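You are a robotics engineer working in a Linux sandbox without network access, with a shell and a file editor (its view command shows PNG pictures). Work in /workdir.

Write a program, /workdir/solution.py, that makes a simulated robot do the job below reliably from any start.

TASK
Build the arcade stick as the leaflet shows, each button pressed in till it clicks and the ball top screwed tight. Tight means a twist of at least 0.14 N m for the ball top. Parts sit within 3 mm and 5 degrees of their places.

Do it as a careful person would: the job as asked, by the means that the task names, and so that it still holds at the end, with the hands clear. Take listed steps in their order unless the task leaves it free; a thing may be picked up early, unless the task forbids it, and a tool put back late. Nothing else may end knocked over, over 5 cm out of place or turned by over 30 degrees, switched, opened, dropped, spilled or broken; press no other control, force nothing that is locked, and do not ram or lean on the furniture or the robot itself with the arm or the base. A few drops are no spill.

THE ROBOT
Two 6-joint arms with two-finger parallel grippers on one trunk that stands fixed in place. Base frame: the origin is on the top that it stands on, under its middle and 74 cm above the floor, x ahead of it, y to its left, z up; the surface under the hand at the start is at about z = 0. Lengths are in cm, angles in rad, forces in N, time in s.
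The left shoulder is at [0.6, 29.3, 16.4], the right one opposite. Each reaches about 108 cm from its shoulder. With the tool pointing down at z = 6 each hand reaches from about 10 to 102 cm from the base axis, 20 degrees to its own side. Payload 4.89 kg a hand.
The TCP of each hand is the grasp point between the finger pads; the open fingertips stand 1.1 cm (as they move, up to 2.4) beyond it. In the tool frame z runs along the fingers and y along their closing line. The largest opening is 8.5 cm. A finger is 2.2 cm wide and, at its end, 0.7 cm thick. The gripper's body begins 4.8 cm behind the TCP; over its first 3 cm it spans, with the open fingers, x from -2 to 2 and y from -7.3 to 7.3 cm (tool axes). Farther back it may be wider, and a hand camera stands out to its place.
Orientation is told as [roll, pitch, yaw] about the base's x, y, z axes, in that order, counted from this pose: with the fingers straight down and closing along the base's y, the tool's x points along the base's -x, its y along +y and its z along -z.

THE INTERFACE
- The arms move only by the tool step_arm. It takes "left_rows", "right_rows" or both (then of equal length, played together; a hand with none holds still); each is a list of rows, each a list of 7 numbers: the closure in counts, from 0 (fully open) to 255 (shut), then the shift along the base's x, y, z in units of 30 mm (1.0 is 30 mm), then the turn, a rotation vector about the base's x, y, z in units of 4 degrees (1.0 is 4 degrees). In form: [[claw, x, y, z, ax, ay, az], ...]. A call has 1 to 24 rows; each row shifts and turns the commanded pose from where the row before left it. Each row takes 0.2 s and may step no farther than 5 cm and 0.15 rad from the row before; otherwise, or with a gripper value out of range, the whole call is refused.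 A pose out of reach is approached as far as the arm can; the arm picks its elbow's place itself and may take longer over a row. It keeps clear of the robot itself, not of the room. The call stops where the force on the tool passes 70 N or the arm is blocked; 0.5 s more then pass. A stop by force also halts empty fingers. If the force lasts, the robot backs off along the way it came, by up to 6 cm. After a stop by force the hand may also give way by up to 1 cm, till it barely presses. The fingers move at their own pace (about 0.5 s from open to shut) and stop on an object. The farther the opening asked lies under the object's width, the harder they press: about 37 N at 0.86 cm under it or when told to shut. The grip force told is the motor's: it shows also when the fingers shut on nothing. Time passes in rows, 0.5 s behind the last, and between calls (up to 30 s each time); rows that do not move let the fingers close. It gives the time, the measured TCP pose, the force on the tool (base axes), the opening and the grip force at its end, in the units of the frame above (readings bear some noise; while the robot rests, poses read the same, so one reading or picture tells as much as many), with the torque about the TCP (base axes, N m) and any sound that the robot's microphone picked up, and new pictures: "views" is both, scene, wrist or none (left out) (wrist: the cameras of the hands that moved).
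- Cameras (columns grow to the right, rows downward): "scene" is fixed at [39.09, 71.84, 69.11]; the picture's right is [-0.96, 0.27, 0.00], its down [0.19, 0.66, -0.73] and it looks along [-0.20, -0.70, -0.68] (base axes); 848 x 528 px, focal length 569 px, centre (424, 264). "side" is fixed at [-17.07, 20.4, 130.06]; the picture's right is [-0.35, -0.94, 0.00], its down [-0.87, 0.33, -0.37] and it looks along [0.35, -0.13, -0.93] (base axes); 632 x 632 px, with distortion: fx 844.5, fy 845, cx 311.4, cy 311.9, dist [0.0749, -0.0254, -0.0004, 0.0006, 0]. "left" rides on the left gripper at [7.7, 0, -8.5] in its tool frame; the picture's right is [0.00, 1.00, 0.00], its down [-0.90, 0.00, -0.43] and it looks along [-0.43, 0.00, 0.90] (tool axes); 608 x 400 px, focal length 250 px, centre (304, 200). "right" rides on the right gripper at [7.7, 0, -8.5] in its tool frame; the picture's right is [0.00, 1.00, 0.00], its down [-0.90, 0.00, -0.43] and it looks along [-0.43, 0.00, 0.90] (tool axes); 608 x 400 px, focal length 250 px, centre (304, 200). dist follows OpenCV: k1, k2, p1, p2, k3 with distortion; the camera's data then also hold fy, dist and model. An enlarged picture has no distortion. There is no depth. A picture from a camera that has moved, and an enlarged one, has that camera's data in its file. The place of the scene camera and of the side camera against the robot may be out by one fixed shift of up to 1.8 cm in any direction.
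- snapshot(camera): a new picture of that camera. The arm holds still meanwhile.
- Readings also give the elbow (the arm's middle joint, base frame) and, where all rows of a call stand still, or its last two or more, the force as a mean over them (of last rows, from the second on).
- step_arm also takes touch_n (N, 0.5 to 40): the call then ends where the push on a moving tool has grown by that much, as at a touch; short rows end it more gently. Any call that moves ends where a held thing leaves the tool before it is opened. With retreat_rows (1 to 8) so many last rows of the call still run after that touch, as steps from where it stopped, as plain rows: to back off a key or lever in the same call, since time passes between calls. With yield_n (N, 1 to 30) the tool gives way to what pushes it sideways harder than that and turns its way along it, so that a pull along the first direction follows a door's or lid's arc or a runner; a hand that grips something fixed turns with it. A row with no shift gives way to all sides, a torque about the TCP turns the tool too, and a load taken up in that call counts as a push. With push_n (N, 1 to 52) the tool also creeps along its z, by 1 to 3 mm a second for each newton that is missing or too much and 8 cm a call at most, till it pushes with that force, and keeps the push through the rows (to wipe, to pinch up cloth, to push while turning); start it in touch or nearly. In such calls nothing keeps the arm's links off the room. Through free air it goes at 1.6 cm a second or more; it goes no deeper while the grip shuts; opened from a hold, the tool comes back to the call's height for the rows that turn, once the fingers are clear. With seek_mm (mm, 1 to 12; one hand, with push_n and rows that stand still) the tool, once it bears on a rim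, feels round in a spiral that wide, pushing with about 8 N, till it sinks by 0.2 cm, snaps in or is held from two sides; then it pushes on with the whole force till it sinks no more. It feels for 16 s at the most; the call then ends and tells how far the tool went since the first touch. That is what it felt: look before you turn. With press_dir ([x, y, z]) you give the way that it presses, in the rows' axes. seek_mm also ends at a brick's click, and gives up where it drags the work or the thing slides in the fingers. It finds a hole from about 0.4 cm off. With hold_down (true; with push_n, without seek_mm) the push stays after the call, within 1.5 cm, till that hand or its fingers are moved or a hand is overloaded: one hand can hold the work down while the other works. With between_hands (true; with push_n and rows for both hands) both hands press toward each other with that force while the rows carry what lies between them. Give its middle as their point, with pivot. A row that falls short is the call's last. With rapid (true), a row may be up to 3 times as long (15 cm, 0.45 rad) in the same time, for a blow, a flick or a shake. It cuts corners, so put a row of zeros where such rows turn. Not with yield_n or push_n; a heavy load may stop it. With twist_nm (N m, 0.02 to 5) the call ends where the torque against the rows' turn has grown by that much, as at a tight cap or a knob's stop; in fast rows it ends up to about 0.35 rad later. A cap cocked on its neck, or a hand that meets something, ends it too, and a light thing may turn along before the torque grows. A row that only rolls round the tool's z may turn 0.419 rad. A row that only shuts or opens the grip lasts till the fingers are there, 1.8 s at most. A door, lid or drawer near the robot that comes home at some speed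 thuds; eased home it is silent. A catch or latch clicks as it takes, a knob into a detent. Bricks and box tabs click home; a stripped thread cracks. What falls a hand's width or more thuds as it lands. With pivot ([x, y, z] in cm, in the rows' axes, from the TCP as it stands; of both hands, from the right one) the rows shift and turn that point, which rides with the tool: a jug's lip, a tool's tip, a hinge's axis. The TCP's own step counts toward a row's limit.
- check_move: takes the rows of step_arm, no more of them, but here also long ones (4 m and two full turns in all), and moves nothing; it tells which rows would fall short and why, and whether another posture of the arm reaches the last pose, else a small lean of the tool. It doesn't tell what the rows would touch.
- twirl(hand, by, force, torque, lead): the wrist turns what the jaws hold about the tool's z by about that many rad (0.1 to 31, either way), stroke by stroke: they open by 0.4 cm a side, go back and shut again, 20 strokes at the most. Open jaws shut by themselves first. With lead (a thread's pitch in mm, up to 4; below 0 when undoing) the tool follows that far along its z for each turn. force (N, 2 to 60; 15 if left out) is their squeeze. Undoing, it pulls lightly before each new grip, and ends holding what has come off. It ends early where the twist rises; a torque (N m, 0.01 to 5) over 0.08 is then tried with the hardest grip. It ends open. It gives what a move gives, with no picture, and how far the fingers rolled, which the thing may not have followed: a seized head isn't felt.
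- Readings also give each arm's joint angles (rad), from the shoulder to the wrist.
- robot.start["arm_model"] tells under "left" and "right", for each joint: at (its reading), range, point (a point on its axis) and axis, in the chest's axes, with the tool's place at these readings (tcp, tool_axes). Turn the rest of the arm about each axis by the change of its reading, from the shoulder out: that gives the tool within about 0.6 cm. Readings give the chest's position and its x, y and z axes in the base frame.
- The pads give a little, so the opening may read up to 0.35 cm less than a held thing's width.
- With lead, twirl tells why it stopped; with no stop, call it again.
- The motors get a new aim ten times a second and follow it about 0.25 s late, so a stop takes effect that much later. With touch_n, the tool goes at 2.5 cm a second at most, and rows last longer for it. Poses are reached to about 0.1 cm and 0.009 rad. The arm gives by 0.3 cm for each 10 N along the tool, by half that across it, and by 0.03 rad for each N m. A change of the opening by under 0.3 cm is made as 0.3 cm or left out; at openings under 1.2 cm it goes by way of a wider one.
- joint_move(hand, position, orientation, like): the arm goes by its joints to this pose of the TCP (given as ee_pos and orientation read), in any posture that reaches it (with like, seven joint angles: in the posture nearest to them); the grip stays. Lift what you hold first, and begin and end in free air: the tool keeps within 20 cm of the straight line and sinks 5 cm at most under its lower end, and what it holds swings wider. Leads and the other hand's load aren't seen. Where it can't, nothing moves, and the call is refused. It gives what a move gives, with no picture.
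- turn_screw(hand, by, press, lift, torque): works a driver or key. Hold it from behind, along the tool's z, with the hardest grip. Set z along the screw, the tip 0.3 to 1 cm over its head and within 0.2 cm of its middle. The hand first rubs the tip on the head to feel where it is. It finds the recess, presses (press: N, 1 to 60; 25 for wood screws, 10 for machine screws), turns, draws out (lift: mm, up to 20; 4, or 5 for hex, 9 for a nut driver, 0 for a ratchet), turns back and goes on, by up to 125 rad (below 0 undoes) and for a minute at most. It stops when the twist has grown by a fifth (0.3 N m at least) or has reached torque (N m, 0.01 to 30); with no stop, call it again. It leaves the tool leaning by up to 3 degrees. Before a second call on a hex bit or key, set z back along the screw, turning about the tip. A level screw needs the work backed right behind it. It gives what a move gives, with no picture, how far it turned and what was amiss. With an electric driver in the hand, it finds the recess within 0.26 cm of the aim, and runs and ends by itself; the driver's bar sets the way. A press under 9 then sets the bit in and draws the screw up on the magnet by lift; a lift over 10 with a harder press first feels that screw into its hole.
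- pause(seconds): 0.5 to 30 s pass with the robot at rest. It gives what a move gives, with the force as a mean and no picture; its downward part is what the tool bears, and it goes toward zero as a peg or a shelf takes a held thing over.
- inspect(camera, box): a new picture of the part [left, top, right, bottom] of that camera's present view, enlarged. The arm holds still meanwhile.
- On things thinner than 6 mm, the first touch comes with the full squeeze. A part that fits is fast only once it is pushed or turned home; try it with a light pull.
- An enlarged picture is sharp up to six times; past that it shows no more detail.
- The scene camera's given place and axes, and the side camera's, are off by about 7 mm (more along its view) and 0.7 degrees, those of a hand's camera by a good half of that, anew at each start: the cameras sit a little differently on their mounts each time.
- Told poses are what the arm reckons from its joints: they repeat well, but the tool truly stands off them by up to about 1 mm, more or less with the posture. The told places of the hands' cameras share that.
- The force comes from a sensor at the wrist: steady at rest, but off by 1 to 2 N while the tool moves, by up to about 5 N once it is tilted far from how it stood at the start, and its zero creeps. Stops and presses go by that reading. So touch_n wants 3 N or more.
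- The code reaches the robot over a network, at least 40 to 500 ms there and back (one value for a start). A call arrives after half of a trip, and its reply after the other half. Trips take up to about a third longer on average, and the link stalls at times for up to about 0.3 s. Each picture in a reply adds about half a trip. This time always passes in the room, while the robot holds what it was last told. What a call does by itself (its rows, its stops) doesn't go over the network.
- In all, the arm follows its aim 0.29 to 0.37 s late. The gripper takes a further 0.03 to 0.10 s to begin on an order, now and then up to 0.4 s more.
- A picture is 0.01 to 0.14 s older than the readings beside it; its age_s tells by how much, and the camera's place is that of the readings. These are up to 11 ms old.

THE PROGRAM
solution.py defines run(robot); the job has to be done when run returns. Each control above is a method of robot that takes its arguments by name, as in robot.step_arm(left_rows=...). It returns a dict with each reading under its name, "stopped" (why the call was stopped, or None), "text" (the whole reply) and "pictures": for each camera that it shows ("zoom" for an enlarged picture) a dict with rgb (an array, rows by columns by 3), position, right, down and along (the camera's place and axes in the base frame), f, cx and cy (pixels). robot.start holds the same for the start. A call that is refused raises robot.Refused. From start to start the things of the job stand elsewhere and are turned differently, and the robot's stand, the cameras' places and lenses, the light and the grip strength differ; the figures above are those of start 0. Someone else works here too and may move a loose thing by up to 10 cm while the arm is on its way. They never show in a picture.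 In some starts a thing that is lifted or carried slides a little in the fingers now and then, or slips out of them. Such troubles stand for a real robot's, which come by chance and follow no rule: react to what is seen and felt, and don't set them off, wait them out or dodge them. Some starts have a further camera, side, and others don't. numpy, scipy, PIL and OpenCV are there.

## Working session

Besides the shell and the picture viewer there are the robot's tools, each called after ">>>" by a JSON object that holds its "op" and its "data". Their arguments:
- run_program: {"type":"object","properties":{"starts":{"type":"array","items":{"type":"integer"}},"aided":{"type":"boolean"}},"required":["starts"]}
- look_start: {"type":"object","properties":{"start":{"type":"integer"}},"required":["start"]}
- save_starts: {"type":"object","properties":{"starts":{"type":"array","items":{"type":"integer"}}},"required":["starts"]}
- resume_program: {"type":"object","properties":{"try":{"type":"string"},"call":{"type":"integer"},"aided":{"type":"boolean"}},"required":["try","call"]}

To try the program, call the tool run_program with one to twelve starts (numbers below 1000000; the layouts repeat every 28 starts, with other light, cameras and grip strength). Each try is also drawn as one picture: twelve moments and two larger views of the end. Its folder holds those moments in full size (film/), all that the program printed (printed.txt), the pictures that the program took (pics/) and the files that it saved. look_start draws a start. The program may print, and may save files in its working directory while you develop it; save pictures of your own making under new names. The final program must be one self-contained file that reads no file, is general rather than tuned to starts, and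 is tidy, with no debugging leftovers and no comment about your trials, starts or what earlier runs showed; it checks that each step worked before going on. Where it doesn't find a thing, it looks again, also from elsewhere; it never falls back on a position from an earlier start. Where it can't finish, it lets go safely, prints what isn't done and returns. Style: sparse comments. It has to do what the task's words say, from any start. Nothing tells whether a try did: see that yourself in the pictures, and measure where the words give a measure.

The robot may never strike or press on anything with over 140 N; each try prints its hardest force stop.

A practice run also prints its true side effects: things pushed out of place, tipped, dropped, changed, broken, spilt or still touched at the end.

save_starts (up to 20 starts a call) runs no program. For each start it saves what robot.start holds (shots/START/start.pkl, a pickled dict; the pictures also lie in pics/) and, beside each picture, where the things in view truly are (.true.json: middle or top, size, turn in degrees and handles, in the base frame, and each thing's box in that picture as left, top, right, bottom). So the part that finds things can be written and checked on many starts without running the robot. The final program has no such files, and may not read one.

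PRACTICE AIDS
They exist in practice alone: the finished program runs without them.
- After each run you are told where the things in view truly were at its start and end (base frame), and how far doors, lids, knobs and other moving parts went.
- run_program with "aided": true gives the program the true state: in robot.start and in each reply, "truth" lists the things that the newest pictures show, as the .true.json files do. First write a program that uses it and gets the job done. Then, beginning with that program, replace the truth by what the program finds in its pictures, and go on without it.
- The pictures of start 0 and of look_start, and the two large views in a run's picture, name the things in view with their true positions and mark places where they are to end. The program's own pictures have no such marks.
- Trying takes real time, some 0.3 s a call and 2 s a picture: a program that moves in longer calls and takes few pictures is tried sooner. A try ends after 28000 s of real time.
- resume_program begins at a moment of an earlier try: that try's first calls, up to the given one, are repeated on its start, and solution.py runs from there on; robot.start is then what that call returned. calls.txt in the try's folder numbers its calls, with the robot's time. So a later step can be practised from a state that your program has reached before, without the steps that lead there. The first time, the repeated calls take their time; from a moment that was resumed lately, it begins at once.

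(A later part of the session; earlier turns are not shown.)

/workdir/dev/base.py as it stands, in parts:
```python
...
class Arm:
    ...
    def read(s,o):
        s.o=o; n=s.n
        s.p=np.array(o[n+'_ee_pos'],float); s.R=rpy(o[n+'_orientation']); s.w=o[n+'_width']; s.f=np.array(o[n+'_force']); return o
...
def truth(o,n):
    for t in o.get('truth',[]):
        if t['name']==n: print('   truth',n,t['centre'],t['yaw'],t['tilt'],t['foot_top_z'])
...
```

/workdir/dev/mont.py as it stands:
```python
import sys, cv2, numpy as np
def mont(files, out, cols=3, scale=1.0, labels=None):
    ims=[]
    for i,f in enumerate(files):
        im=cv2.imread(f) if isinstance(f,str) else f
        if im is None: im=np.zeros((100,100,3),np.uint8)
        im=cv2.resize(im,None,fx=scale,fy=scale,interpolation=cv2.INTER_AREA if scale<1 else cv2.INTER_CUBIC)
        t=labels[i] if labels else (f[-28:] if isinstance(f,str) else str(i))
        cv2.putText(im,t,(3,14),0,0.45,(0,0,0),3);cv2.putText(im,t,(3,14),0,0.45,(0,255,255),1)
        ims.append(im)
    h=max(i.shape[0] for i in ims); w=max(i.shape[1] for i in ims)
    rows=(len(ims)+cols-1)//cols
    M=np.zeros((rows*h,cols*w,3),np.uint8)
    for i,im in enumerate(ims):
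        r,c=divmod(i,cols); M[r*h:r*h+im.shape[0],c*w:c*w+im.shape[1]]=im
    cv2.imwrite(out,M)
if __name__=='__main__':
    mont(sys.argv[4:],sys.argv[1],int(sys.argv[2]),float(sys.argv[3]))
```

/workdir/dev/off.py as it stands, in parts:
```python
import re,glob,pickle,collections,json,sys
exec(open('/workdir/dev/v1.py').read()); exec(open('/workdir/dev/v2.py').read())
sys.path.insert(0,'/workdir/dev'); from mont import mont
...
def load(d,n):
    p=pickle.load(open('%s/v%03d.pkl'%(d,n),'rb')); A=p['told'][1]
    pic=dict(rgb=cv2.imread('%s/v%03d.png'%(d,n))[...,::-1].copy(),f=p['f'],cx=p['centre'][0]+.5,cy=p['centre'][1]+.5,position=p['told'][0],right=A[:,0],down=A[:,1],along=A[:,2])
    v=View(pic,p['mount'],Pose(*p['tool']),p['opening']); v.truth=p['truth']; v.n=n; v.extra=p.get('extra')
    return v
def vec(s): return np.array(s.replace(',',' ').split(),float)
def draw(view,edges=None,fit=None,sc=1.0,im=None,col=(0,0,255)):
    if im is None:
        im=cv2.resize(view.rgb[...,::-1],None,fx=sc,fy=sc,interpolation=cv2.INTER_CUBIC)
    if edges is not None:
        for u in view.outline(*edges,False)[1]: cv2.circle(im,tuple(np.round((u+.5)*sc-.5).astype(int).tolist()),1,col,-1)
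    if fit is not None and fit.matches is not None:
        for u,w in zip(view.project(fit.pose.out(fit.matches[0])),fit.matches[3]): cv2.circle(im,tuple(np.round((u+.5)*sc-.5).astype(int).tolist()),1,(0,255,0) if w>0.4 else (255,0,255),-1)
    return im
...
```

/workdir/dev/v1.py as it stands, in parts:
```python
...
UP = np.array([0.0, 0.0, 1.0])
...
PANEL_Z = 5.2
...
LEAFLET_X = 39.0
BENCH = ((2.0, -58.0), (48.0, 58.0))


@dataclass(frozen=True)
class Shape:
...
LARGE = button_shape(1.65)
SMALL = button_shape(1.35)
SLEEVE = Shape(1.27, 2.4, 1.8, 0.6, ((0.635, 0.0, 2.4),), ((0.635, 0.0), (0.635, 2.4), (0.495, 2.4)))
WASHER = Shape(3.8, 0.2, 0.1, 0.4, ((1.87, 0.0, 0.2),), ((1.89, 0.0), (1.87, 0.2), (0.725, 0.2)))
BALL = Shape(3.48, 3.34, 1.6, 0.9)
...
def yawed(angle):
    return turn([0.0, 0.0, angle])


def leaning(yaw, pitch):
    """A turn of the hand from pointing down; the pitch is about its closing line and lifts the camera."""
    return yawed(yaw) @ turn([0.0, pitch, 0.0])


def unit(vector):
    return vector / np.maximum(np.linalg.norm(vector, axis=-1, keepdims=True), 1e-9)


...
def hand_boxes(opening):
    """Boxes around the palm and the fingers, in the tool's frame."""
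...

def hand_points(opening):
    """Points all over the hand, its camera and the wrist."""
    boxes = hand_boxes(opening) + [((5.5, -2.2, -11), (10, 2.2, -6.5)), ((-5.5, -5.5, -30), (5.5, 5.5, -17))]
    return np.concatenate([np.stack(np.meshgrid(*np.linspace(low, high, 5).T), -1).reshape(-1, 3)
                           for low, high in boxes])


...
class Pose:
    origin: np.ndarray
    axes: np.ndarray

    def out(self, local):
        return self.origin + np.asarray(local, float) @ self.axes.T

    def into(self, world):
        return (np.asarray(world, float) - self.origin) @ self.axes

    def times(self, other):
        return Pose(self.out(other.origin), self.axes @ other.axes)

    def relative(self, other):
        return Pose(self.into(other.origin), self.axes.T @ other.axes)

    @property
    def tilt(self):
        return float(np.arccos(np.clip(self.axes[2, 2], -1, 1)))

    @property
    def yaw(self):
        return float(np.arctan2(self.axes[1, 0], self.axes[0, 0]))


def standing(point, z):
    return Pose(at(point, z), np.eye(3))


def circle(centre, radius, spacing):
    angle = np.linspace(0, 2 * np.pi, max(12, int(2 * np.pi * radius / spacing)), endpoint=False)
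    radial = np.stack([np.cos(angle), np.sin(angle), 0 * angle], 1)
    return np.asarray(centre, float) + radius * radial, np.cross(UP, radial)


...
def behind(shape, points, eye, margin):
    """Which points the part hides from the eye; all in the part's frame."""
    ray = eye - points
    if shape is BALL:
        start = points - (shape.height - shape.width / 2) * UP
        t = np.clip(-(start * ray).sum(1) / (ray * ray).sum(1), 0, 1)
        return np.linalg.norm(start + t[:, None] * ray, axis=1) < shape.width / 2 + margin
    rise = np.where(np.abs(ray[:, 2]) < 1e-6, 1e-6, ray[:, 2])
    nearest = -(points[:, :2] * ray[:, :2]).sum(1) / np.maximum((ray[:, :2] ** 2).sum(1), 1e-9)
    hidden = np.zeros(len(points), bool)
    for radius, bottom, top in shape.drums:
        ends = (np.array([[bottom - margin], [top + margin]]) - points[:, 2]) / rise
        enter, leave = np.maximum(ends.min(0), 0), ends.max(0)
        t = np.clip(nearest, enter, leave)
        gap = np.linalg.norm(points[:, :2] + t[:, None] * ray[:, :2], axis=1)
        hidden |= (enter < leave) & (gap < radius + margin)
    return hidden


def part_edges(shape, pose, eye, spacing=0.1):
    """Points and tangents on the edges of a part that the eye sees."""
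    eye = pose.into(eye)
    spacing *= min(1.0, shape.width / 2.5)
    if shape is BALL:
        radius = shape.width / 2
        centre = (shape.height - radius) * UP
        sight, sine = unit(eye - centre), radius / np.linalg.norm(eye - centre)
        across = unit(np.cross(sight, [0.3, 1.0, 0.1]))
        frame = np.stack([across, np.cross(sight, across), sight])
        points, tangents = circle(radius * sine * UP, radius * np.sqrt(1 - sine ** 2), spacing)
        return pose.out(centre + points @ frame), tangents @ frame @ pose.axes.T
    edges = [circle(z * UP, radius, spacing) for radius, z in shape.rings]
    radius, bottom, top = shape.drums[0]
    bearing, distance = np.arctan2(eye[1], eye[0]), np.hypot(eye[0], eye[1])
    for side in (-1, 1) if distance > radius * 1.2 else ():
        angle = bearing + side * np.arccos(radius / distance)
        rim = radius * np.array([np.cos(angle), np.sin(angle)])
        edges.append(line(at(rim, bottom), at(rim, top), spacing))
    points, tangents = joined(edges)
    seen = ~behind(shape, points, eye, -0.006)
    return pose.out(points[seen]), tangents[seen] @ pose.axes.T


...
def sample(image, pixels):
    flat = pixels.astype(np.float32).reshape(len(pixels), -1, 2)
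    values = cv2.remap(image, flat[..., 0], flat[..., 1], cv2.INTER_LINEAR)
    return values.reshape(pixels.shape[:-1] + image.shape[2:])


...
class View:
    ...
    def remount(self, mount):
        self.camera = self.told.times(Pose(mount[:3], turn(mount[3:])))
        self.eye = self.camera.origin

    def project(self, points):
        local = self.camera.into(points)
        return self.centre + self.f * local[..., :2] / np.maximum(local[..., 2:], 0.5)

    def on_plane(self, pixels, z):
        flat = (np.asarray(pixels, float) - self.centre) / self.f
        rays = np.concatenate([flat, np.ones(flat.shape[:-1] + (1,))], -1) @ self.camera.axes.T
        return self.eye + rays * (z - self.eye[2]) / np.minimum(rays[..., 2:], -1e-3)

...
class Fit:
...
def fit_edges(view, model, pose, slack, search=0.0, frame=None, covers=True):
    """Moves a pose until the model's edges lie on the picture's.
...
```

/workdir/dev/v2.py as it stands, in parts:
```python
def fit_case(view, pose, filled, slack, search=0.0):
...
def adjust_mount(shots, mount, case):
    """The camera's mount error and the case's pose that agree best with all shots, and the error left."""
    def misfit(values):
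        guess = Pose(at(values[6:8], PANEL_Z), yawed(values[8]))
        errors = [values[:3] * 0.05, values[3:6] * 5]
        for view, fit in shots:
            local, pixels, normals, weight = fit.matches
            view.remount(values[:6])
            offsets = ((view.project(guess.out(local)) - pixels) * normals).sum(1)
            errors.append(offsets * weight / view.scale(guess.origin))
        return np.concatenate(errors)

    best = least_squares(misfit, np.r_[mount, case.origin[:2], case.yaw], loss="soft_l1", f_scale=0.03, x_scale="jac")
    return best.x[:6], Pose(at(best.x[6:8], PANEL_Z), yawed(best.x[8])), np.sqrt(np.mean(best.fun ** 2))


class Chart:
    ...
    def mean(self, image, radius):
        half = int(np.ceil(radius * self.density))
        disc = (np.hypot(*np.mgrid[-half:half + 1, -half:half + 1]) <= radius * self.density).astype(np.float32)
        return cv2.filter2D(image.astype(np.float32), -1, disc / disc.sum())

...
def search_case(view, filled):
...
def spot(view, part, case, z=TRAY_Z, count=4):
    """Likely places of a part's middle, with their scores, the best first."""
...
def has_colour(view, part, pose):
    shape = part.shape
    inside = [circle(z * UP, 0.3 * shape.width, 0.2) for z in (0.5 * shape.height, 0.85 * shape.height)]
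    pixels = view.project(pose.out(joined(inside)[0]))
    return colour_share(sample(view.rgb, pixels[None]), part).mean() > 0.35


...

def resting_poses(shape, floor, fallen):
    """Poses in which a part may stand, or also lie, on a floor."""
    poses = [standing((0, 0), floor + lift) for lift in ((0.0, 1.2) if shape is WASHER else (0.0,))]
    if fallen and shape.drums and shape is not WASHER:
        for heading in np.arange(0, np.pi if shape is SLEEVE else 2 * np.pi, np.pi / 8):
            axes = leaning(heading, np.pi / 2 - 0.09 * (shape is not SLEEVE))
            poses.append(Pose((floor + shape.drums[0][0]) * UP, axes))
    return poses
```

View /workdir/view/m.png

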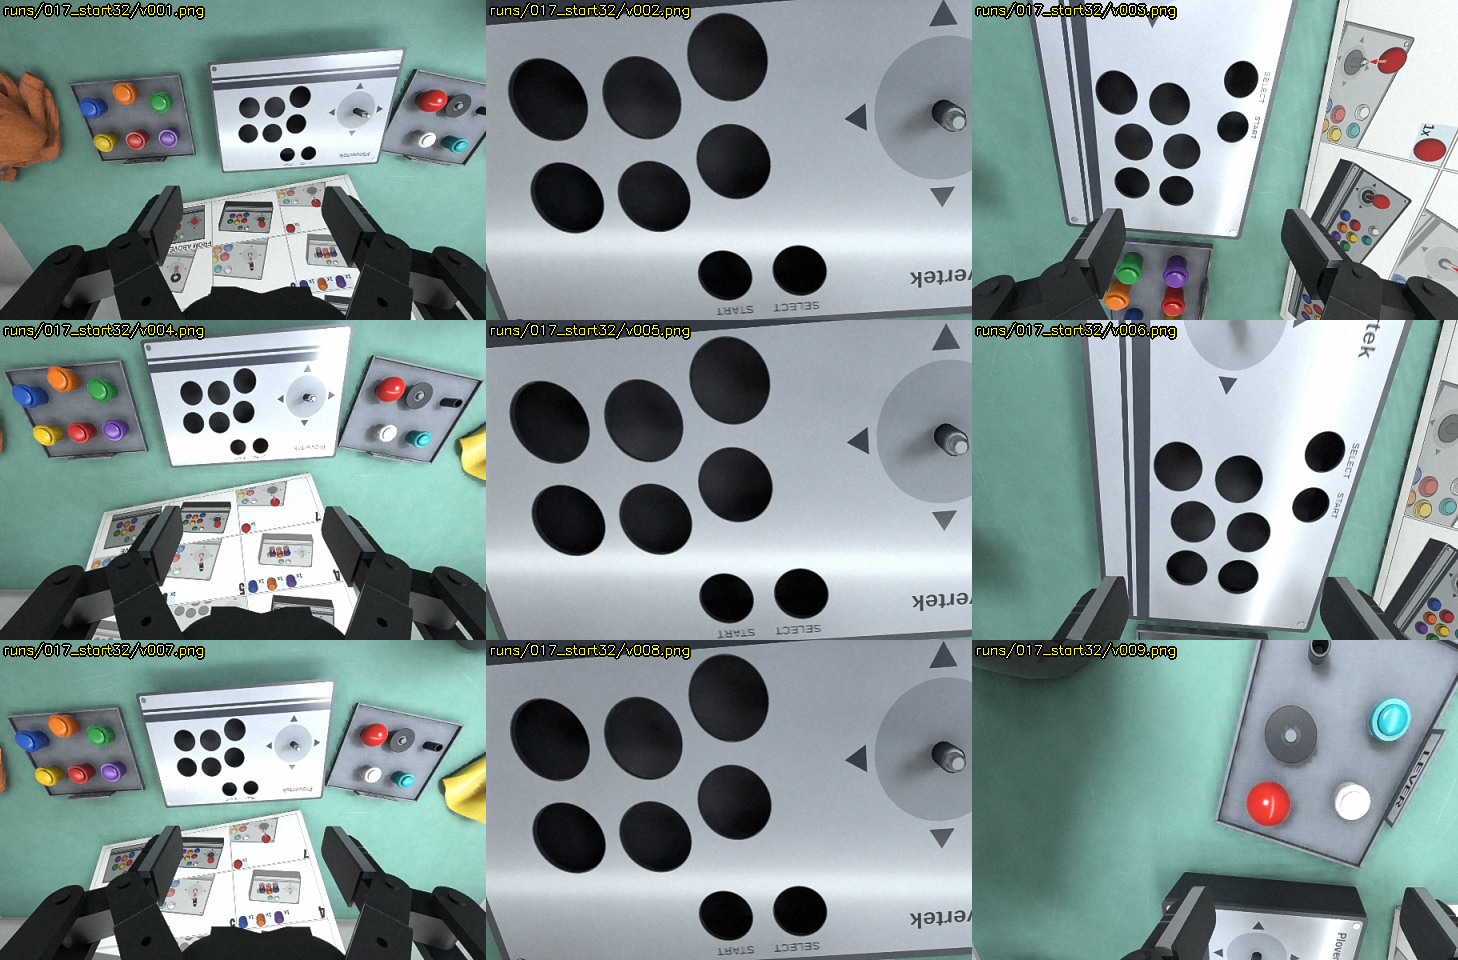

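```bash
cd /workdir && python3 dev/mont.py view/m.png 3 0.8 runs/017_start40/v09[5-9].png runs/017_start40/v10[0-3].png; grep -h "check_hold None" runs/017_start40/log.txt | head -11 | cut -c1-150;  grep -h "< take" runs/017_start40/log.txt | head -11 | cut -c1-100
```

```text
 49   69     < check_hold None P([-0.13 -0.08  4.34] ax[0.016, 0.008, -1.0] yaw-134.3)TRUE [23.8, -1.8, 9.2] tilt 1 z[7.7, 10.8] yaw -132.0
 75  109     < check_hold None P([-0.11 -0.06  4.35] ax[0.013, -0.008, -1.0] yaw-179.9)TRUE [20.7, -0.6, 9.2] tilt 0 z[7.7, 10.8] yaw -100.0
109  158     < check_hold None P([-0.08 -0.1   4.16] ax[0.01, 0.004, -1.0] yaw-145.4)TRUE [23.6, 3.7, 9.3] tilt 0 z[7.7, 10.8] yaw -124.0
135  198     < check_hold None P([-0.05 -0.1   4.29] ax[0.004, 0.005, -1.0] yaw-179.7)TRUE [19.8, 3.8, 9.2] tilt 0 z[7.7, 10.8] yaw -90.0
161  237     < check_hold None P([-0.04 -0.1   4.22] ax[0.002, 0.007, -1.0] yaw-145.3)TRUE [16.4, 5.3, 9.3] tilt 1 z[7.7, 10.8] yaw -124.0
187  278     < check_hold None P([-0.07 -0.08  4.11] ax[0.005, 0.001, -1.0] yaw-145.5)TRUE [25.4, 7.1, 9.4] tilt 0 z[7.8, 10.9] yaw -135.0
213  317     < check_hold None P([-0.07 -0.06  4.25] ax[0.008, 0.001, -1.0] yaw-179.8)TRUE [21.5, 7.2, 9.3] tilt 0 z[7.7, 10.8] yaw -90.0
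239  356     < check_hold None P([-0.04 -0.06  4.14] ax[0.008, 0.005, -1.0] yaw-179.8)TRUE [18.2, 8.8, 9.2] tilt 0 z[7.7, 10.8] yaw -90.0
268  396     < check_hold None P([-0.21 -0.05  4.  ] ax[-0.025, 0.013, -1.0] yaw-156.8)TRUE [32.3, 1.8, 10.9] tilt 1 z[9.7, 12.2] yaw 137.0
289  430     < check_hold None P([ 0.03 -0.04  1.93] ax[-0.011, 0.006, -1.0] yaw134.4)TRUE [32.1, 1.8, 9.8] tilt 1 z[9.7, 10.0] yaw -40.0
336  498     < check_hold None P([-0.   -0.07  2.88] ax[0.001, 0.001, -1.0] yaw-65.4)TRUE [32.1, 1.8, 11.5] tilt 148 z[8.9, 14.2] yaw -162.0
 45   64   < take None P([0.   0.   4.29] ax[0.0, -0.0, -1.0] yaw-134.3)
 71  103   < take None P([-0.03  0.    4.24] ax[0.0, -0.002, -1.0] yaw-179.9)
105  153   < take None P([-0.    0.    4.14] ax[0.003, 0.002, -1.0] yaw-145.4)
131  192   < take None P([0.04 0.   4.23] ax[0.0, 0.003, -1.0] yaw-179.7)
157  232   < take None P([0.03 0.   4.26] ax[-0.002, 0.003, -1.0] yaw-145.3)
183  272   < take None P([0.01 0.   4.16] ax[-0.002, 0.002, -1.0] yaw-145.5)
209  312   < take None P([0.   0.   4.25] ax[0.0, -0.0, -1.0] yaw-179.8)
235  351   < take None P([-0.01  0.    4.15] ax[0.002, -0.0, -1.0] yaw-179.8)
265  393   < take None P([-0.02  0.    3.74] ax[0.002, 0.0, -1.0] yaw-156.8)
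286  427   < take None P([-0.02  0.    1.89] ax[0.002, -0.004, -1.0] yaw134.4)
333  494   < take None P([0.01 0.   2.97] ax[0.002, 0.005, -1.0] yaw-65.4)
```

View /workdir/view/m.png

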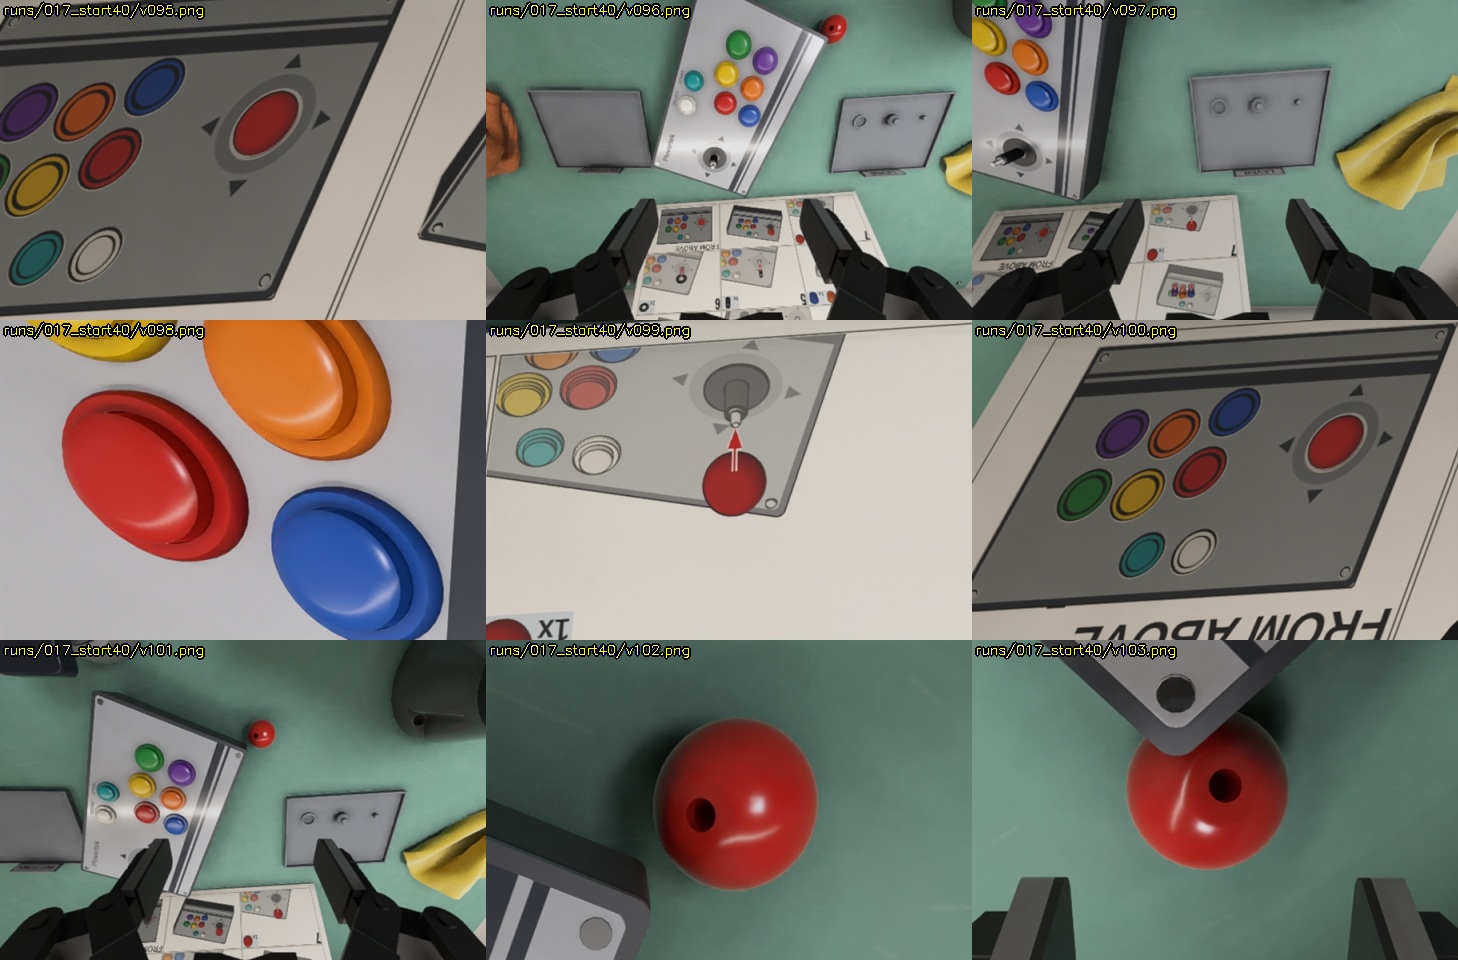

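```bash
cd /workdir && python3 - <<'E'
import re
s=open('dev/v2.py').read()
s=s.replace("errors = [values[:3] * 0.05, values[3:6] * 5]","errors = [values[:3] * 0.15, values[3:6] * 10]")
s=s.replace('''best = least_squares(misfit, np.r_[mount, case.origin[:2], case.yaw], loss="soft_l1", f_scale=0.03, x_scale="jac")''','''best = least_squares(misfit, np.r_[mount, case.origin[:2], case.yaw], x_scale="jac")''')
open('dev/v2.py','w').write(s)
E
cat > /tmp/t.py <<'E'
exec(open('/workdir/dev/off.py').read())
for d in sorted(glob.glob('/workdir/runs/01[67]_*')):
    L=open(d+'/log.txt').read()
    vs=[load(d,n) for n in range(1,6 if '32' not in d[-3:] else 3)]
    for v in vs: v.remount(np.zeros(6))
    f=search_case(vs[0],[]); case=Pose(vs[0].on_plane(vs[0].project(f.pose.origin),PANEL_Z),yawed(f.pose.yaw)); mount=np.zeros(6); shots=[(vs[0],f)]; out=[]
    for v in vs[1:]:
        mount,case,e=adjust_mount(shots,mount,case); v.remount(mount)
        f=fit_case(v,case,[],[1,1,1,.02,.02,.03],1.3); shots.append((v,f)); out.append('%.2f/%.1f'%(f.quality,np.linalg.norm(f.pose.origin-case.origin)))
    mount,case,e=adjust_mount(shots[1:] if len(shots)>2 else shots,mount,case)
    m=re.search(r'< calibrate None (\[.*?\])',L)
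    print(d[-7:],out,mount*[1,1,1,100,100,100],'%.3f'%e,m and m.group(1))
E
python3 /tmp/t.py
```

```text
_start2 ['0.89/0.3', '0.84/0.6', '0.82/0.1', '0.84/0.0'] [ 0.22  0.13 -1.03  0.01 -0.15 -0.06] 0.019 [ 0.22  0.13 -1.03  0.01 -0.16 -0.07]
_start9 ['0.72/0.2', '0.76/0.5', '0.70/0.0', '0.68/0.0'] [ 0.14 -0.27 -0.09  0.57  0.86 -0.4 ] 0.021 [ 0.14 -0.26 -0.09  0.59  0.87 -0.45]
start32 ['0.97/0.2'] [-0.1   0.22 -0.03 -0.95 -0.42 -0.81] 0.036 None
start33 ['0.96/0.1', '0.04/1.2', '0.05/1.5', '0.05/1.3'] [  1.53  -0.52   0.88  -2.7  -11.64  15.36] 0.087 [ 0.03  0.1   0.43 -0.47  0.52 -0.19]
start34 ['0.80/0.2', '0.77/0.7', '0.74/0.1', '0.77/0.0'] [ 0.22  0.02 -0.49  0.07  0.72  0.51] 0.021 [ 0.22  0.03 -0.49  0.11  0.74  0.49]
start35 ['0.97/0.1', '0.91/0.4', '0.95/0.1', '0.92/0.1'] [-0.35 -0.46  1.26  0.15  0.9  -0.42] 0.022 [-0.35 -0.46  1.26  0.17  0.86 -0.43]
start36 ['0.97/0.1', '0.98/0.1', '0.94/0.1', '0.97/0.0'] [-0.04  0.2  -0.42 -0.62 -0.46 -0.13] 0.019 [-0.04  0.2  -0.42 -0.63 -0.46 -0.13]
start39 ['0.86/0.1', '0.89/0.2', '0.84/0.1', '0.85/0.0'] [-0.    0.22 -0.25  0.18  0.43  0.52] 0.020 [-0.01  0.23 -0.25  0.24  0.48  0.49]
start40 ['0.89/0.2', '0.85/0.2', '0.83/0.1', '0.79/0.0'] [-0.18 -0.19  0.16  0.2   1.2  -0.17] 0.024 [-0.17 -0.17  0.16  0.26  1.17 -0.25]
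start41 ['0.83/0.1', '0.83/0.4', '0.80/0.1', '0.82/0.1'] [-0.21 -0.08  0.77  0.14  0.56  0.8 ] 0.019 [-0.21 -0.08  0.77  0.1   0.55  0.82]
start42 ['0.96/0.2', '0.92/0.1', '0.88/0.1', '0.93/0.0'] [-0.14 -0.1   0.6   0.53  0.93 -0.19] 0.017 [-0.14 -0.1   0.6   0.55  0.94 -0.2 ]
start44 ['0.82/0.1', '0.77/0.8', '0.74/0.1', '0.76/0.0'] [-0.21 -0.64  0.4   0.89  0.18  0.19] 0.020 [-0.21 -0.64  0.4   0.88  0.19  0.19]
```

```bash
cd /workdir && python3 dev/mont.py view/m.png 2 0.9 shots/3/pics/*scene.png shots/12/pics/*scene.png; python3 -c "
import json,glob
t=json.load(open(glob.glob('shots/3/pics/*scene.true.json')[0]))
t=t if isinstance(t,list) else t.get('things',t)
for x in t: print({k:v for k,v in x.items() if k in ('name','centre','size','foot_top_z','tilt')})
"
```

```text
{'name': 'arcade stick case', 'centre': [23.3, 3.6, 4.3], 'size': [26.0, 17.0, 8.6], 'tilt': 0, 'foot_top_z': [0.0, 8.6]}
{'name': 'shaft sleeve', 'centre': [29.2, 38.4, 1.6], 'size': [1.3, 1.3, 2.4], 'tilt': 0, 'foot_top_z': [0.4, 2.8]}
{'name': 'dust washer', 'centre': [26.0, 31.2, 1.7], 'size': [3.8, 3.8, 0.2], 'tilt': 0, 'foot_top_z': [1.6, 1.8]}
{'name': 'large red button', 'centre': [30.6, -19.0, 1.9], 'size': [3.2, 3.2, 3.1], 'tilt': 0, 'foot_top_z': [0.4, 3.5]}
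{'name': 'large yellow button', 'centre': [30.6, -24.6, 1.9], 'size': [3.2, 3.2, 3.1], 'tilt': 0, 'foot_top_z': [0.4, 3.5]}
{'name': 'large green button', 'centre': [24.8, -13.4, 1.9], 'size': [3.2, 3.2, 3.1], 'tilt': 0, 'foot_top_z': [0.4, 3.5]}
{'name': 'large blue button', 'centre': [24.8, -24.6, 1.9], 'size': [3.2, 3.2, 3.1], 'tilt': 0, 'foot_top_z': [0.4, 3.5]}
{'name': 'large orange button', 'centre': [24.8, -19.0, 1.9], 'size': [3.2, 3.2, 3.1], 'tilt': 0, 'foot_top_z': [0.4, 3.5]}
{'name': 'large purple button', 'centre': [31.7, -13.7, 1.9], 'size': [3.2, 3.2, 3.1], 'tilt': 0, 'foot_top_z': [0.4, 3.5]}
{'name': 'small white button', 'centre': [31.9, 28.2, 1.9], 'size': [2.6, 2.6, 3.1], 'tilt': 0, 'foot_top_z': [0.4, 3.5]}
{'name': 'small teal button', 'centre': [32.1, 34.2, 1.9], 'size': [2.6, 2.6, 3.1], 'tilt': 0, 'foot_top_z': [0.4, 3.5]}
{'name': 'ball top', 'centre': [25.8, 26.0, 2.3], 'size': [3.4, 3.4, 3.3], 'tilt': 0, 'foot_top_z': [0.7, 4.0]}
{'name': 'arcade stick leaflet', 'centre': [54.3, 1.3, 13.3], 'size': [42.0, 19.3, 26.5], 'tilt': 0, 'foot_top_z': [0.0, 26.5]}
{'name': 'lever tray', 'centre': [29.0, 31.3, 1.5], 'size': [18.0, 14.0, 3.0], 'tilt': 0, 'foot_top_z': [0.0, 3.0]}
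{'name': 'button tray', 'centre': [28.0, -19.0, 1.5], 'size': [18.0, 14.0, 3.0], 'tilt': 0, 'foot_top_z': [0.0, 3.0]}
{'name': 'game board', 'centre': [58.0, 23.0, 58.6], 'size': [23.0, 15.0, 7.3], 'tilt': 0, 'foot_top_z': [55.0, 62.3]}
```

View /workdir/view/m.png

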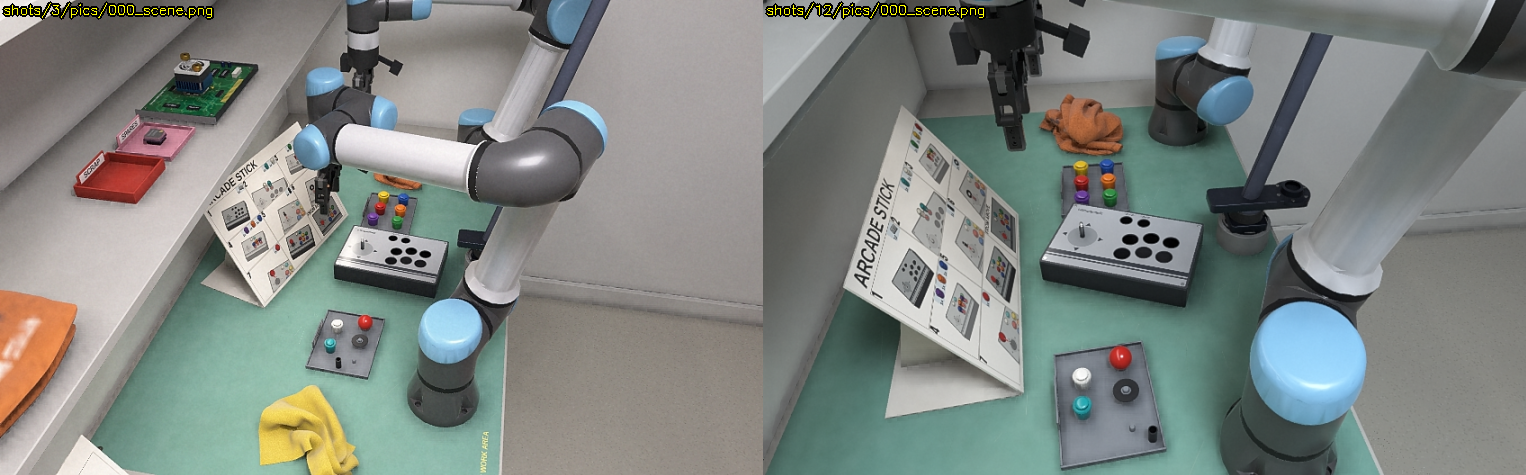

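```bash
cd /workdir && python3 -c "
import pickle,numpy as np
np.set_printoptions(precision=2,suppress=True)
s=pickle.load(open('shots/0/start.pkl','rb'))
for side in ('left','right'):
    m=s['arm_model'][side]
    for k,v in m.items(): print(side,k,np.array(v).round(2).tolist())
"
python3 - <<'E'
import json,glob,numpy as np
R={}
for f in glob.glob('/workdir/shots/*/pics/*.true.json'):
    t=json.load(open(f)); t=t if isinstance(t,list) else t.get('things',t)
    for x in t: R.setdefault(x['name'],{})[f.split('/')[3]]=x
for n,d in R.items():
    if 'button' in n and 'tray' not in n: continue
    c=np.array([x['centre'] for x in d.values()]); z=np.array([x['foot_top_z'] for x in d.values()])
    print(n,len(d),c.min(0),c.max(0),z.min(),z.max(),list(d.values())[0]['size'])
E
```

```text
left at [0.4, -0.26, 0.0, 1.75, 1.49, 1.57, 0.4]
left range [[-2.97, 2.97], [-1.66, 1.95], [0.0, 0.0], [0.03, 2.86], [-1.15, 4.76], [-2.97, 2.97], [-3.05, 3.05]]
left point [[6.0, 42.0, 0.0], [0.58, 29.31, 0.0], [0.58, 29.31, 0.0], [-4.17, 45.59, 41.12], [31.77, 30.22, 44.11], [26.77, 18.55, 44.11], [35.97, 14.62, 34.11]]
left axis [[0.0, 0.0, -1.0], [0.39, 0.92, 0.0], [0.0, 0.0, 0.0], [0.39, 0.92, 0.0], [-0.39, -0.92, 0.0], [0.92, -0.39, 0.0], [-0.0, 0.0, 1.0]]
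arcade stick case 28 [22.9 -9.5  4.3] [33.3  8.3  4.3] 0.0 8.6 [26.0, 17.0, 8.6]
shaft sleeve 28 [21.9 23.5  1.2] [32.1 43.   1.6] 0.0 2.8 [1.3, 1.3, 2.4]
dust washer 28 [25.  16.6  1.7] [26.3 36.9  1.7] 1.6 1.8 [3.8, 3.8, 0.2]
ball top 28 [24.7 11.4  2.3] [26.7 31.7  2.3] 0.7 4.0 [3.4, 3.4, 3.3]
arcade stick leaflet 28 [ 49.  -18.9  13.3] [54.4 18.1 13.3] 0.0 26.5 [42.0, 19.3, 26.5]
lever tray 20 [27.9 17.1  1.5] [29.3 37.2  1.5] 0.0 3.0 [18.0, 14.0, 3.0]
button tray 25 [ 27.6 -34.    1.5] [ 28.8 -14.    1.5] 0.0 3.0 [18.0, 14.0, 3.0]
game board 12 [58.   8.  58.6] [58.  23.  58.6] 55.0 62.3 [23.0, 15.0, 7.3]
heat sink 5 [58.  20.  58.5] [58.  25.  58.5] 57.5 59.5 [5.0, 5.0, 2.0]
cooling fan 2 [58.  20.  60.2] [58.  25.  60.2] 59.5 61.0 [5.0, 5.0, 1.5]Traceback (most recent call last):
  File "<string>", line 7, in <module>
    for k,v in m.items(): print(side,k,np.array(v).round(2).tolist())
                                       ~~~~~~~~~~~~~~~~~^^^
numpy._core._exceptions._UFuncOutputCastingError: Cannot cast ufunc 'multiply' output from dtype('float64') to dtype('bool') with casting rule 'same_kind'
Traceback (most recent call last):
  File "<stdin>", line 8, in <module>
KeyError: 'foot_top_z'
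```

```bash
cd /workdir && cp dev/c1.py dev/c1_old.py && python3 - <<'E'
s=open('dev/v1.py').read()
s=s.replace('''BENCH = ((2.0, -58.0), (48.0, 58.0))
''','''BENCH = ((2.0, -58.0), (48.0, 58.0))
PATCHES = ((-6.5, 4.8), (-3.8, -4.5), (-3.6, 1.2))     # bare patches of the panel
PITCHES = (-0.45, -0.3, -0.15, 0.0, 0.3, 0.6, 0.9, 1.05, 1.2)
''')
s=s.replace('''def hand_points(opening):
    """Points all over the hand, its camera and the wrist."""
    boxes = hand_boxes(opening) + [((5.5, -2.2, -11), (10, 2.2, -6.5)), ((-5.5, -5.5, -30), (5.5, 5.5, -17))]''','''def hand_points(opening):
    """Points all over the hand, its camera and its flange."""
    boxes = hand_boxes(opening) + [((5.5, -2.2, -11), (10, 2.2, -6.5)), ((-5.5, -5.5, -24), (5.5, 5.5, -17))]''')
s=s.replace('''    @property
    def yaw(self):
        return float(np.arctan2(self.axes[1, 0], self.axes[0, 0]))
''','''    @property
    def heading(self):
        """The way in which it is tilted."""
        return float(np.arctan2(self.axes[1, 2], self.axes[0, 2]))

    @property
    def yaw(self):
        return float(np.arctan2(self.axes[1, 0], self.axes[0, 0]))
''')
s=s.replace('''def circle(centre, radius, spacing):''','''def middle_of(shape):
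    return (shape.height - shape.width / 2 if shape is BALL else shape.height / 2) * UP


def posed(shape, middle, axes):
    return Pose(middle - axes @ middle_of(shape), axes)


def rest_height(shape, tilt):
    """How high the middle of a part is when it touches a floor with that tilt."""
    corners = shape.rings + ((0.0, shape.height),)
    if shape is BALL:
        return shape.width / 2 if tilt > 0.2 else middle_of(shape)[2]
    return max(radius * np.sin(tilt) + (shape.height / 2 - z) * np.cos(tilt) for radius, z in corners)


def circle(centre, radius, spacing):''')
s=s.replace("start = points - (shape.height - shape.width / 2) * UP","start = points - middle_of(shape)")
s=s.replace("centre = (shape.height - radius) * UP\n","centre = middle_of(shape)\n")
open('dev/v1.py','w').write(s)

s=open('dev/v2.py').read()
i=s.index('def resting_poses')
s=s[:i]+'''def resting_poses(shape, floor, fallen):
    """Poses in which a part may stand on a floor or its peg; or else those in which it may lie there."""
    if not fallen:
        return [standing((0, 0), floor + lift) for lift in ((0.0, 1.2) if shape is WASHER else (0.0,))]
    ways = []
    if shape is SLEEVE:
        ways = [(heading, np.pi / 2) for heading in np.arange(4, 12) * np.pi / 8]
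    elif shape in (SMALL, LARGE):
        ways = [(heading, 1.48) for heading in np.arange(16) * np.pi / 8] + [(0.0, np.pi)]
    return [posed(shape, (floor + rest_height(shape, tilt)) * UP, leaning(heading, tilt)) for heading, tilt in ways]


def find_hole(view, ball):
    """The ball's pose by its hole, if the picture shows that as a dark spot with red all round."""
    middle, radius = ball.out(middle_of(BALL)), BALL.width / 2
    index = np.arange(4000) + 0.5
    headings, tilts = index * np.pi * (3 - np.sqrt(5)), np.arccos(1 - 2 * index / len(index))
    leans = Rotation.from_euler("ZY", np.stack([headings, tilts], 1)).as_matrix()
    leans = leans[-leans[:, :, 2] @ unit(view.eye - middle) > 0.47]

    def redness(spread, spacing):
        ring = unit(circle(-radius * UP, spread, spacing)[0])
        pixels = sample(view.rgb, view.project(middle + radius * ring @ leans.transpose(0, 2, 1))).astype(float)
        return pixels[..., 0], pixels[..., 0] > 1.3 * pixels[..., 1]

    inside = (redness(0.1, 1)[0] + redness(0.24, 1)[0]).mean(1) / 2
    around, red = redness(0.5, 0.2)
    contrast = (1 - (inside + 5) / (np.percentile(around, 20, axis=1) + 5)) * (red.mean(1) > 0.75)
    if contrast.max() < 0.25:
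        return None
    best = leans[contrast.argmax(), :, 2]
    weights = np.maximum(contrast - 0.6 * contrast.max(), 0) * (leans[:, :, 2] @ best > 0.95)
    x, y, z = unit(weights @ leans[:, :, 2])
    return posed(BALL, middle, leaning(np.arctan2(y, x), np.arccos(z)))
'''
s=s.replace('''    shape = part.shape
    inside = [circle(z * UP, 0.3 * shape.width, 0.2) for z in (0.5 * shape.height, 0.85 * shape.height)]''','''    shape = part.shape
    inside = [circle(z * UP, 0.3 * shape.width, 0.2) for z in (0.5 * shape.height, 0.85 * shape.height)]''')
open('dev/v2.py','w').write(s)
E
cat > /tmp/t.py <<'E'
exec(open('/workdir/dev/off.py').read())
d='/workdir/runs/017_start40'
L=open(d+'/log.txt').read()
for n in (102,103,104):
    v=load(d,n); m=re.findall(r'fit v%d P\(\[(.*?)\] .* q(\S+)'%n,L); m=max(m,key=lambda x:x[1])
    p=standing(vec(m[0]),vec(m[0])[2]); h=find_hole(v,p)
    print(n,m,h and (np.degrees(h.tilt),np.degrees(h.heading)),v.truth['ball top'])
for d in sorted(glob.glob('/workdir/runs/01[567]_*')):
    L=open(d+'/log.txt').read()
    if '> fit ball' not in L: continue
    L=L[L.index('> fit ball'):]; out=[]
    for m in re.findall(r'fit v(\d+) P\(\[(.*?)\] .* q(\S+)',L):
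        if float(m[2])>0.6 and abs(vec(m[1])[2]-5.2)>0.2:
            h=find_hole(load(d,int(m[0])),standing(vec(m[1]),vec(m[1])[2])); out.append(h and round(np.degrees(h.tilt)))
    print(d[-11:],out)
E
python3 /tmp/t.py
```

```text
102 ('12.6  18.38  0.12', '0.91') (np.float64(154.02597922848224), np.float64(89.92072624793623)) {'name': 'ball top', 'centre': [12.6, 18.5, 1.7], 'size': [3.4, 3.4, 3.3], 'yaw': -48.0, 'tilt': 149, 'foot_top_z': [-0.9, 4.3]}
103 ('12.6  18.46 -0.01', '0.71') (np.float64(150.90561499008146), np.float64(94.979802051257)) {'name': 'ball top', 'centre': [12.6, 18.5, 1.7], 'size': [3.4, 3.4, 3.3], 'yaw': -48.0, 'tilt': 149, 'foot_top_z': [-0.9, 4.3]}
104 ('32.12  1.74  9.92', '0.92') (np.float64(147.41086707146954), np.float64(-22.947843912319875)) {'name': 'ball top', 'centre': [32.1, 1.8, 11.5], 'size': [3.4, 3.4, 3.3], 'yaw': -162.0, 'tilt': 148, 'foot_top_z': [8.9, 14.2]}
/015_start1 [None, None, 110]
015_start10 [None, None, 109]
015_start15 [None, None, 114]
015_start20 [None, None, 113]
015_start25 [None, None, 114]
/015_start3 [None, None, 111]
/016_start2 [None, None, 117, 117, None]
/016_start9 [None, None, 112, 112, None]
017_start33 [None, None, 113, 113, None]
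017_start34 [None, None, 114, 114, None]
017_start35 [None, None, 109, 109, None]
017_start36 [None, None, 113, 113, None]
017_start39 [None, None, 114, 114, None]
017_start40 [None, None, 154, 151, 147, 147, 148, 148, 148, 148, 149, 149, 147, 147]
017_start41 [None, None, 109, 109, None]
017_start42 [None, None, 115, 115, None]
017_start44 [None, None, 113, 113, None]
```

```bash
cd /workdir && cat > /tmp/t.py <<'E'
exec(open('/workdir/dev/off.py').read())
ims=[]
for d in ['/workdir/runs/017_start41','/workdir/runs/017_start40','/workdir/runs/017_start33']:
    L=open(d+'/log.txt').read()
    L=L[L.index('> fit ball'):]; 
    for m in re.findall(r'fit v(\d+) P\(\[(.*?)\] .* q(\S+)',L):
        if float(m[2])>0.6 and vec(m[1])[2]>9:
            v=load(d,int(m[0])); h=find_hole(v,standing(vec(m[1]),vec(m[1])[2]))
            im=draw(v); u=v.project(h.out(-0.14*UP)); cv2.circle(im,tuple(int(x) for x in u),20,(255,255,0),1); ims.append(im); break
cv2.imwrite('view/m.png',cv2.resize(np.hstack(ims),None,fx=.8,fy=.8))
E
python3 /tmp/t.py
```

```text
(no output)
```

View /workdir/view/m.png

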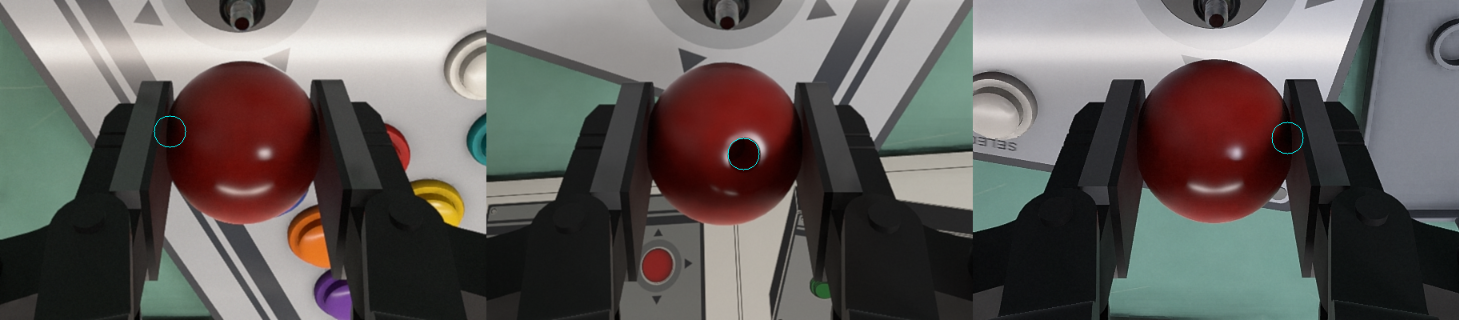

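```bash
cd /workdir && python3 - <<'E'
s=open('dev/v2.py').read()
i=s.index('def find_hole')
s=s[:i]+'''def find_hole(view, ball):
    """The ball's pose by its hole, if the picture shows that as a dark, sharp-edged spot."""
    middle = ball.out(middle_of(BALL))
    index = np.arange(2000) + 0.5
    angles = np.stack([index * np.pi * (3 - np.sqrt(5)), np.arccos(1 - 2 * index / len(index))], 1)
    turns = Rotation.from_euler("ZY", angles).as_matrix()
    poses = [posed(BALL, middle, axes) for axes in turns if -axes[:, 2] @ unit(view.eye - middle) > 0.45]
    inside, around = (sample(view.rgb[..., 0], view.project([pose.out(circle(0 * UP, r, 1)[0]) for pose in poses]))
                      for r in (0.17, 0.5))
    contrast = np.percentile(around, 25, axis=1) - inside.mean(1)
    rim, along = circle(0 * UP, HOLE_RADIUS, 0.04)
    fits = [fit_edges(view, lambda pose: (pose.out(rim), along @ pose.axes.T), poses[k], [0.2, 0.2, 0, 0, 0, 0],
                      frame=poses[k].axes) for k in np.argsort(-contrast)[:12] if contrast[k] > 5]
    fit = max(fits, key=lambda f: f.quality, default=Fit(ball))
    if fit.quality < QQ:
        return None
    x, y, z = unit(middle - fit.pose.origin)
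    return posed(BALL, middle, leaning(np.arctan2(y, x), np.arccos(z))), fit.quality, contrast.max()
'''
open('dev/v2.py','w').write(s)
E
cat > /tmp/t.py <<'E'
exec(open('/workdir/dev/off.py').read())
d='/workdir/runs/017_start40'
L=open(d+'/log.txt').read(); QQ=0.01
for HOLE_RADIUS in (0.28,0.3,0.32,0.34,0.36):
  out=[]
  for n in (102,103,104):
    v=load(d,n); m=re.findall(r'fit v%d P\(\[(.*?)\] .* q(\S+)'%n,L); m=max(m,key=lambda x:x[1])
    p=standing(vec(m[0]),vec(m[0])[2]); h=find_hole(v,p)
    out.append(h and '%.0f %.0f q%.2f c%.0f'%(np.degrees(h[0].tilt),np.degrees(h[0].heading),h[1],h[2]))
  print(HOLE_RADIUS,out)
HOLE_RADIUS=0.32
for d in sorted(glob.glob('/workdir/runs/01[67]_*')):
    L=open(d+'/log.txt').read()
    if '> fit ball' not in L: continue
    L=L[L.index('> fit ball'):]; out=[]
    for m in re.findall(r'fit v(\d+) P\(\[(.*?)\] .* q(\S+)',L)[:8]:
        if float(m[2])>0.6 and abs(vec(m[1])[2]-5.2)>0.2:
            h=find_hole(load(d,int(m[0])),standing(vec(m[1]),vec(m[1])[2])); out.append(h and 'q%.2f c%.0f'%h[1:])
    print(d[-11:],out)
E
python3 /tmp/t.py
```

```text
0.28 ['150 95 q0.58 c90', '150 95 q0.58 c90', '146 -24 q0.49 c47']
0.3 ['150 92 q0.75 c90', '151 92 q0.67 c90', '147 -25 q0.63 c47']
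0.32 ['150 91 q0.99 c90', '149 91 q1.00 c90', '148 -26 q0.91 c47']
0.34 ['150 91 q0.99 c90', '149 91 q1.00 c90', '148 -27 q0.90 c47']
0.36 ['149 91 q0.74 c90', '149 91 q0.87 c90', '149 -24 q0.60 c47']
/016_start2 [None, 'q0.26 c8', 'q0.18 c6', 'q0.18 c6', None]
/016_start9 [None, None, 'q0.17 c12', 'q0.17 c12', None]
017_start33 [None, 'q0.32 c9', None, None, None]
017_start34 [None, 'q0.11 c5', 'q0.14 c6', 'q0.14 c6', None]
017_start35 [None, 'q0.26 c7', 'q0.09 c6', 'q0.09 c6', None]
017_start36 [None, 'q0.30 c7', None, None, 'q0.23 c8']
017_start39 [None, 'q0.32 c9', None, None, 'q0.14 c7']
017_start40 [None, 'q0.28 c6']
017_start41 [None, 'q0.26 c9', None, None, 'q0.29 c9']
017_start42 [None, 'q0.32 c7', 'q0.15 c6', 'q0.15 c6', None]
017_start44 [None, 'q0.27 c8', 'q0.11 c10', 'q0.11 c10', 'q0.33 c6']
```

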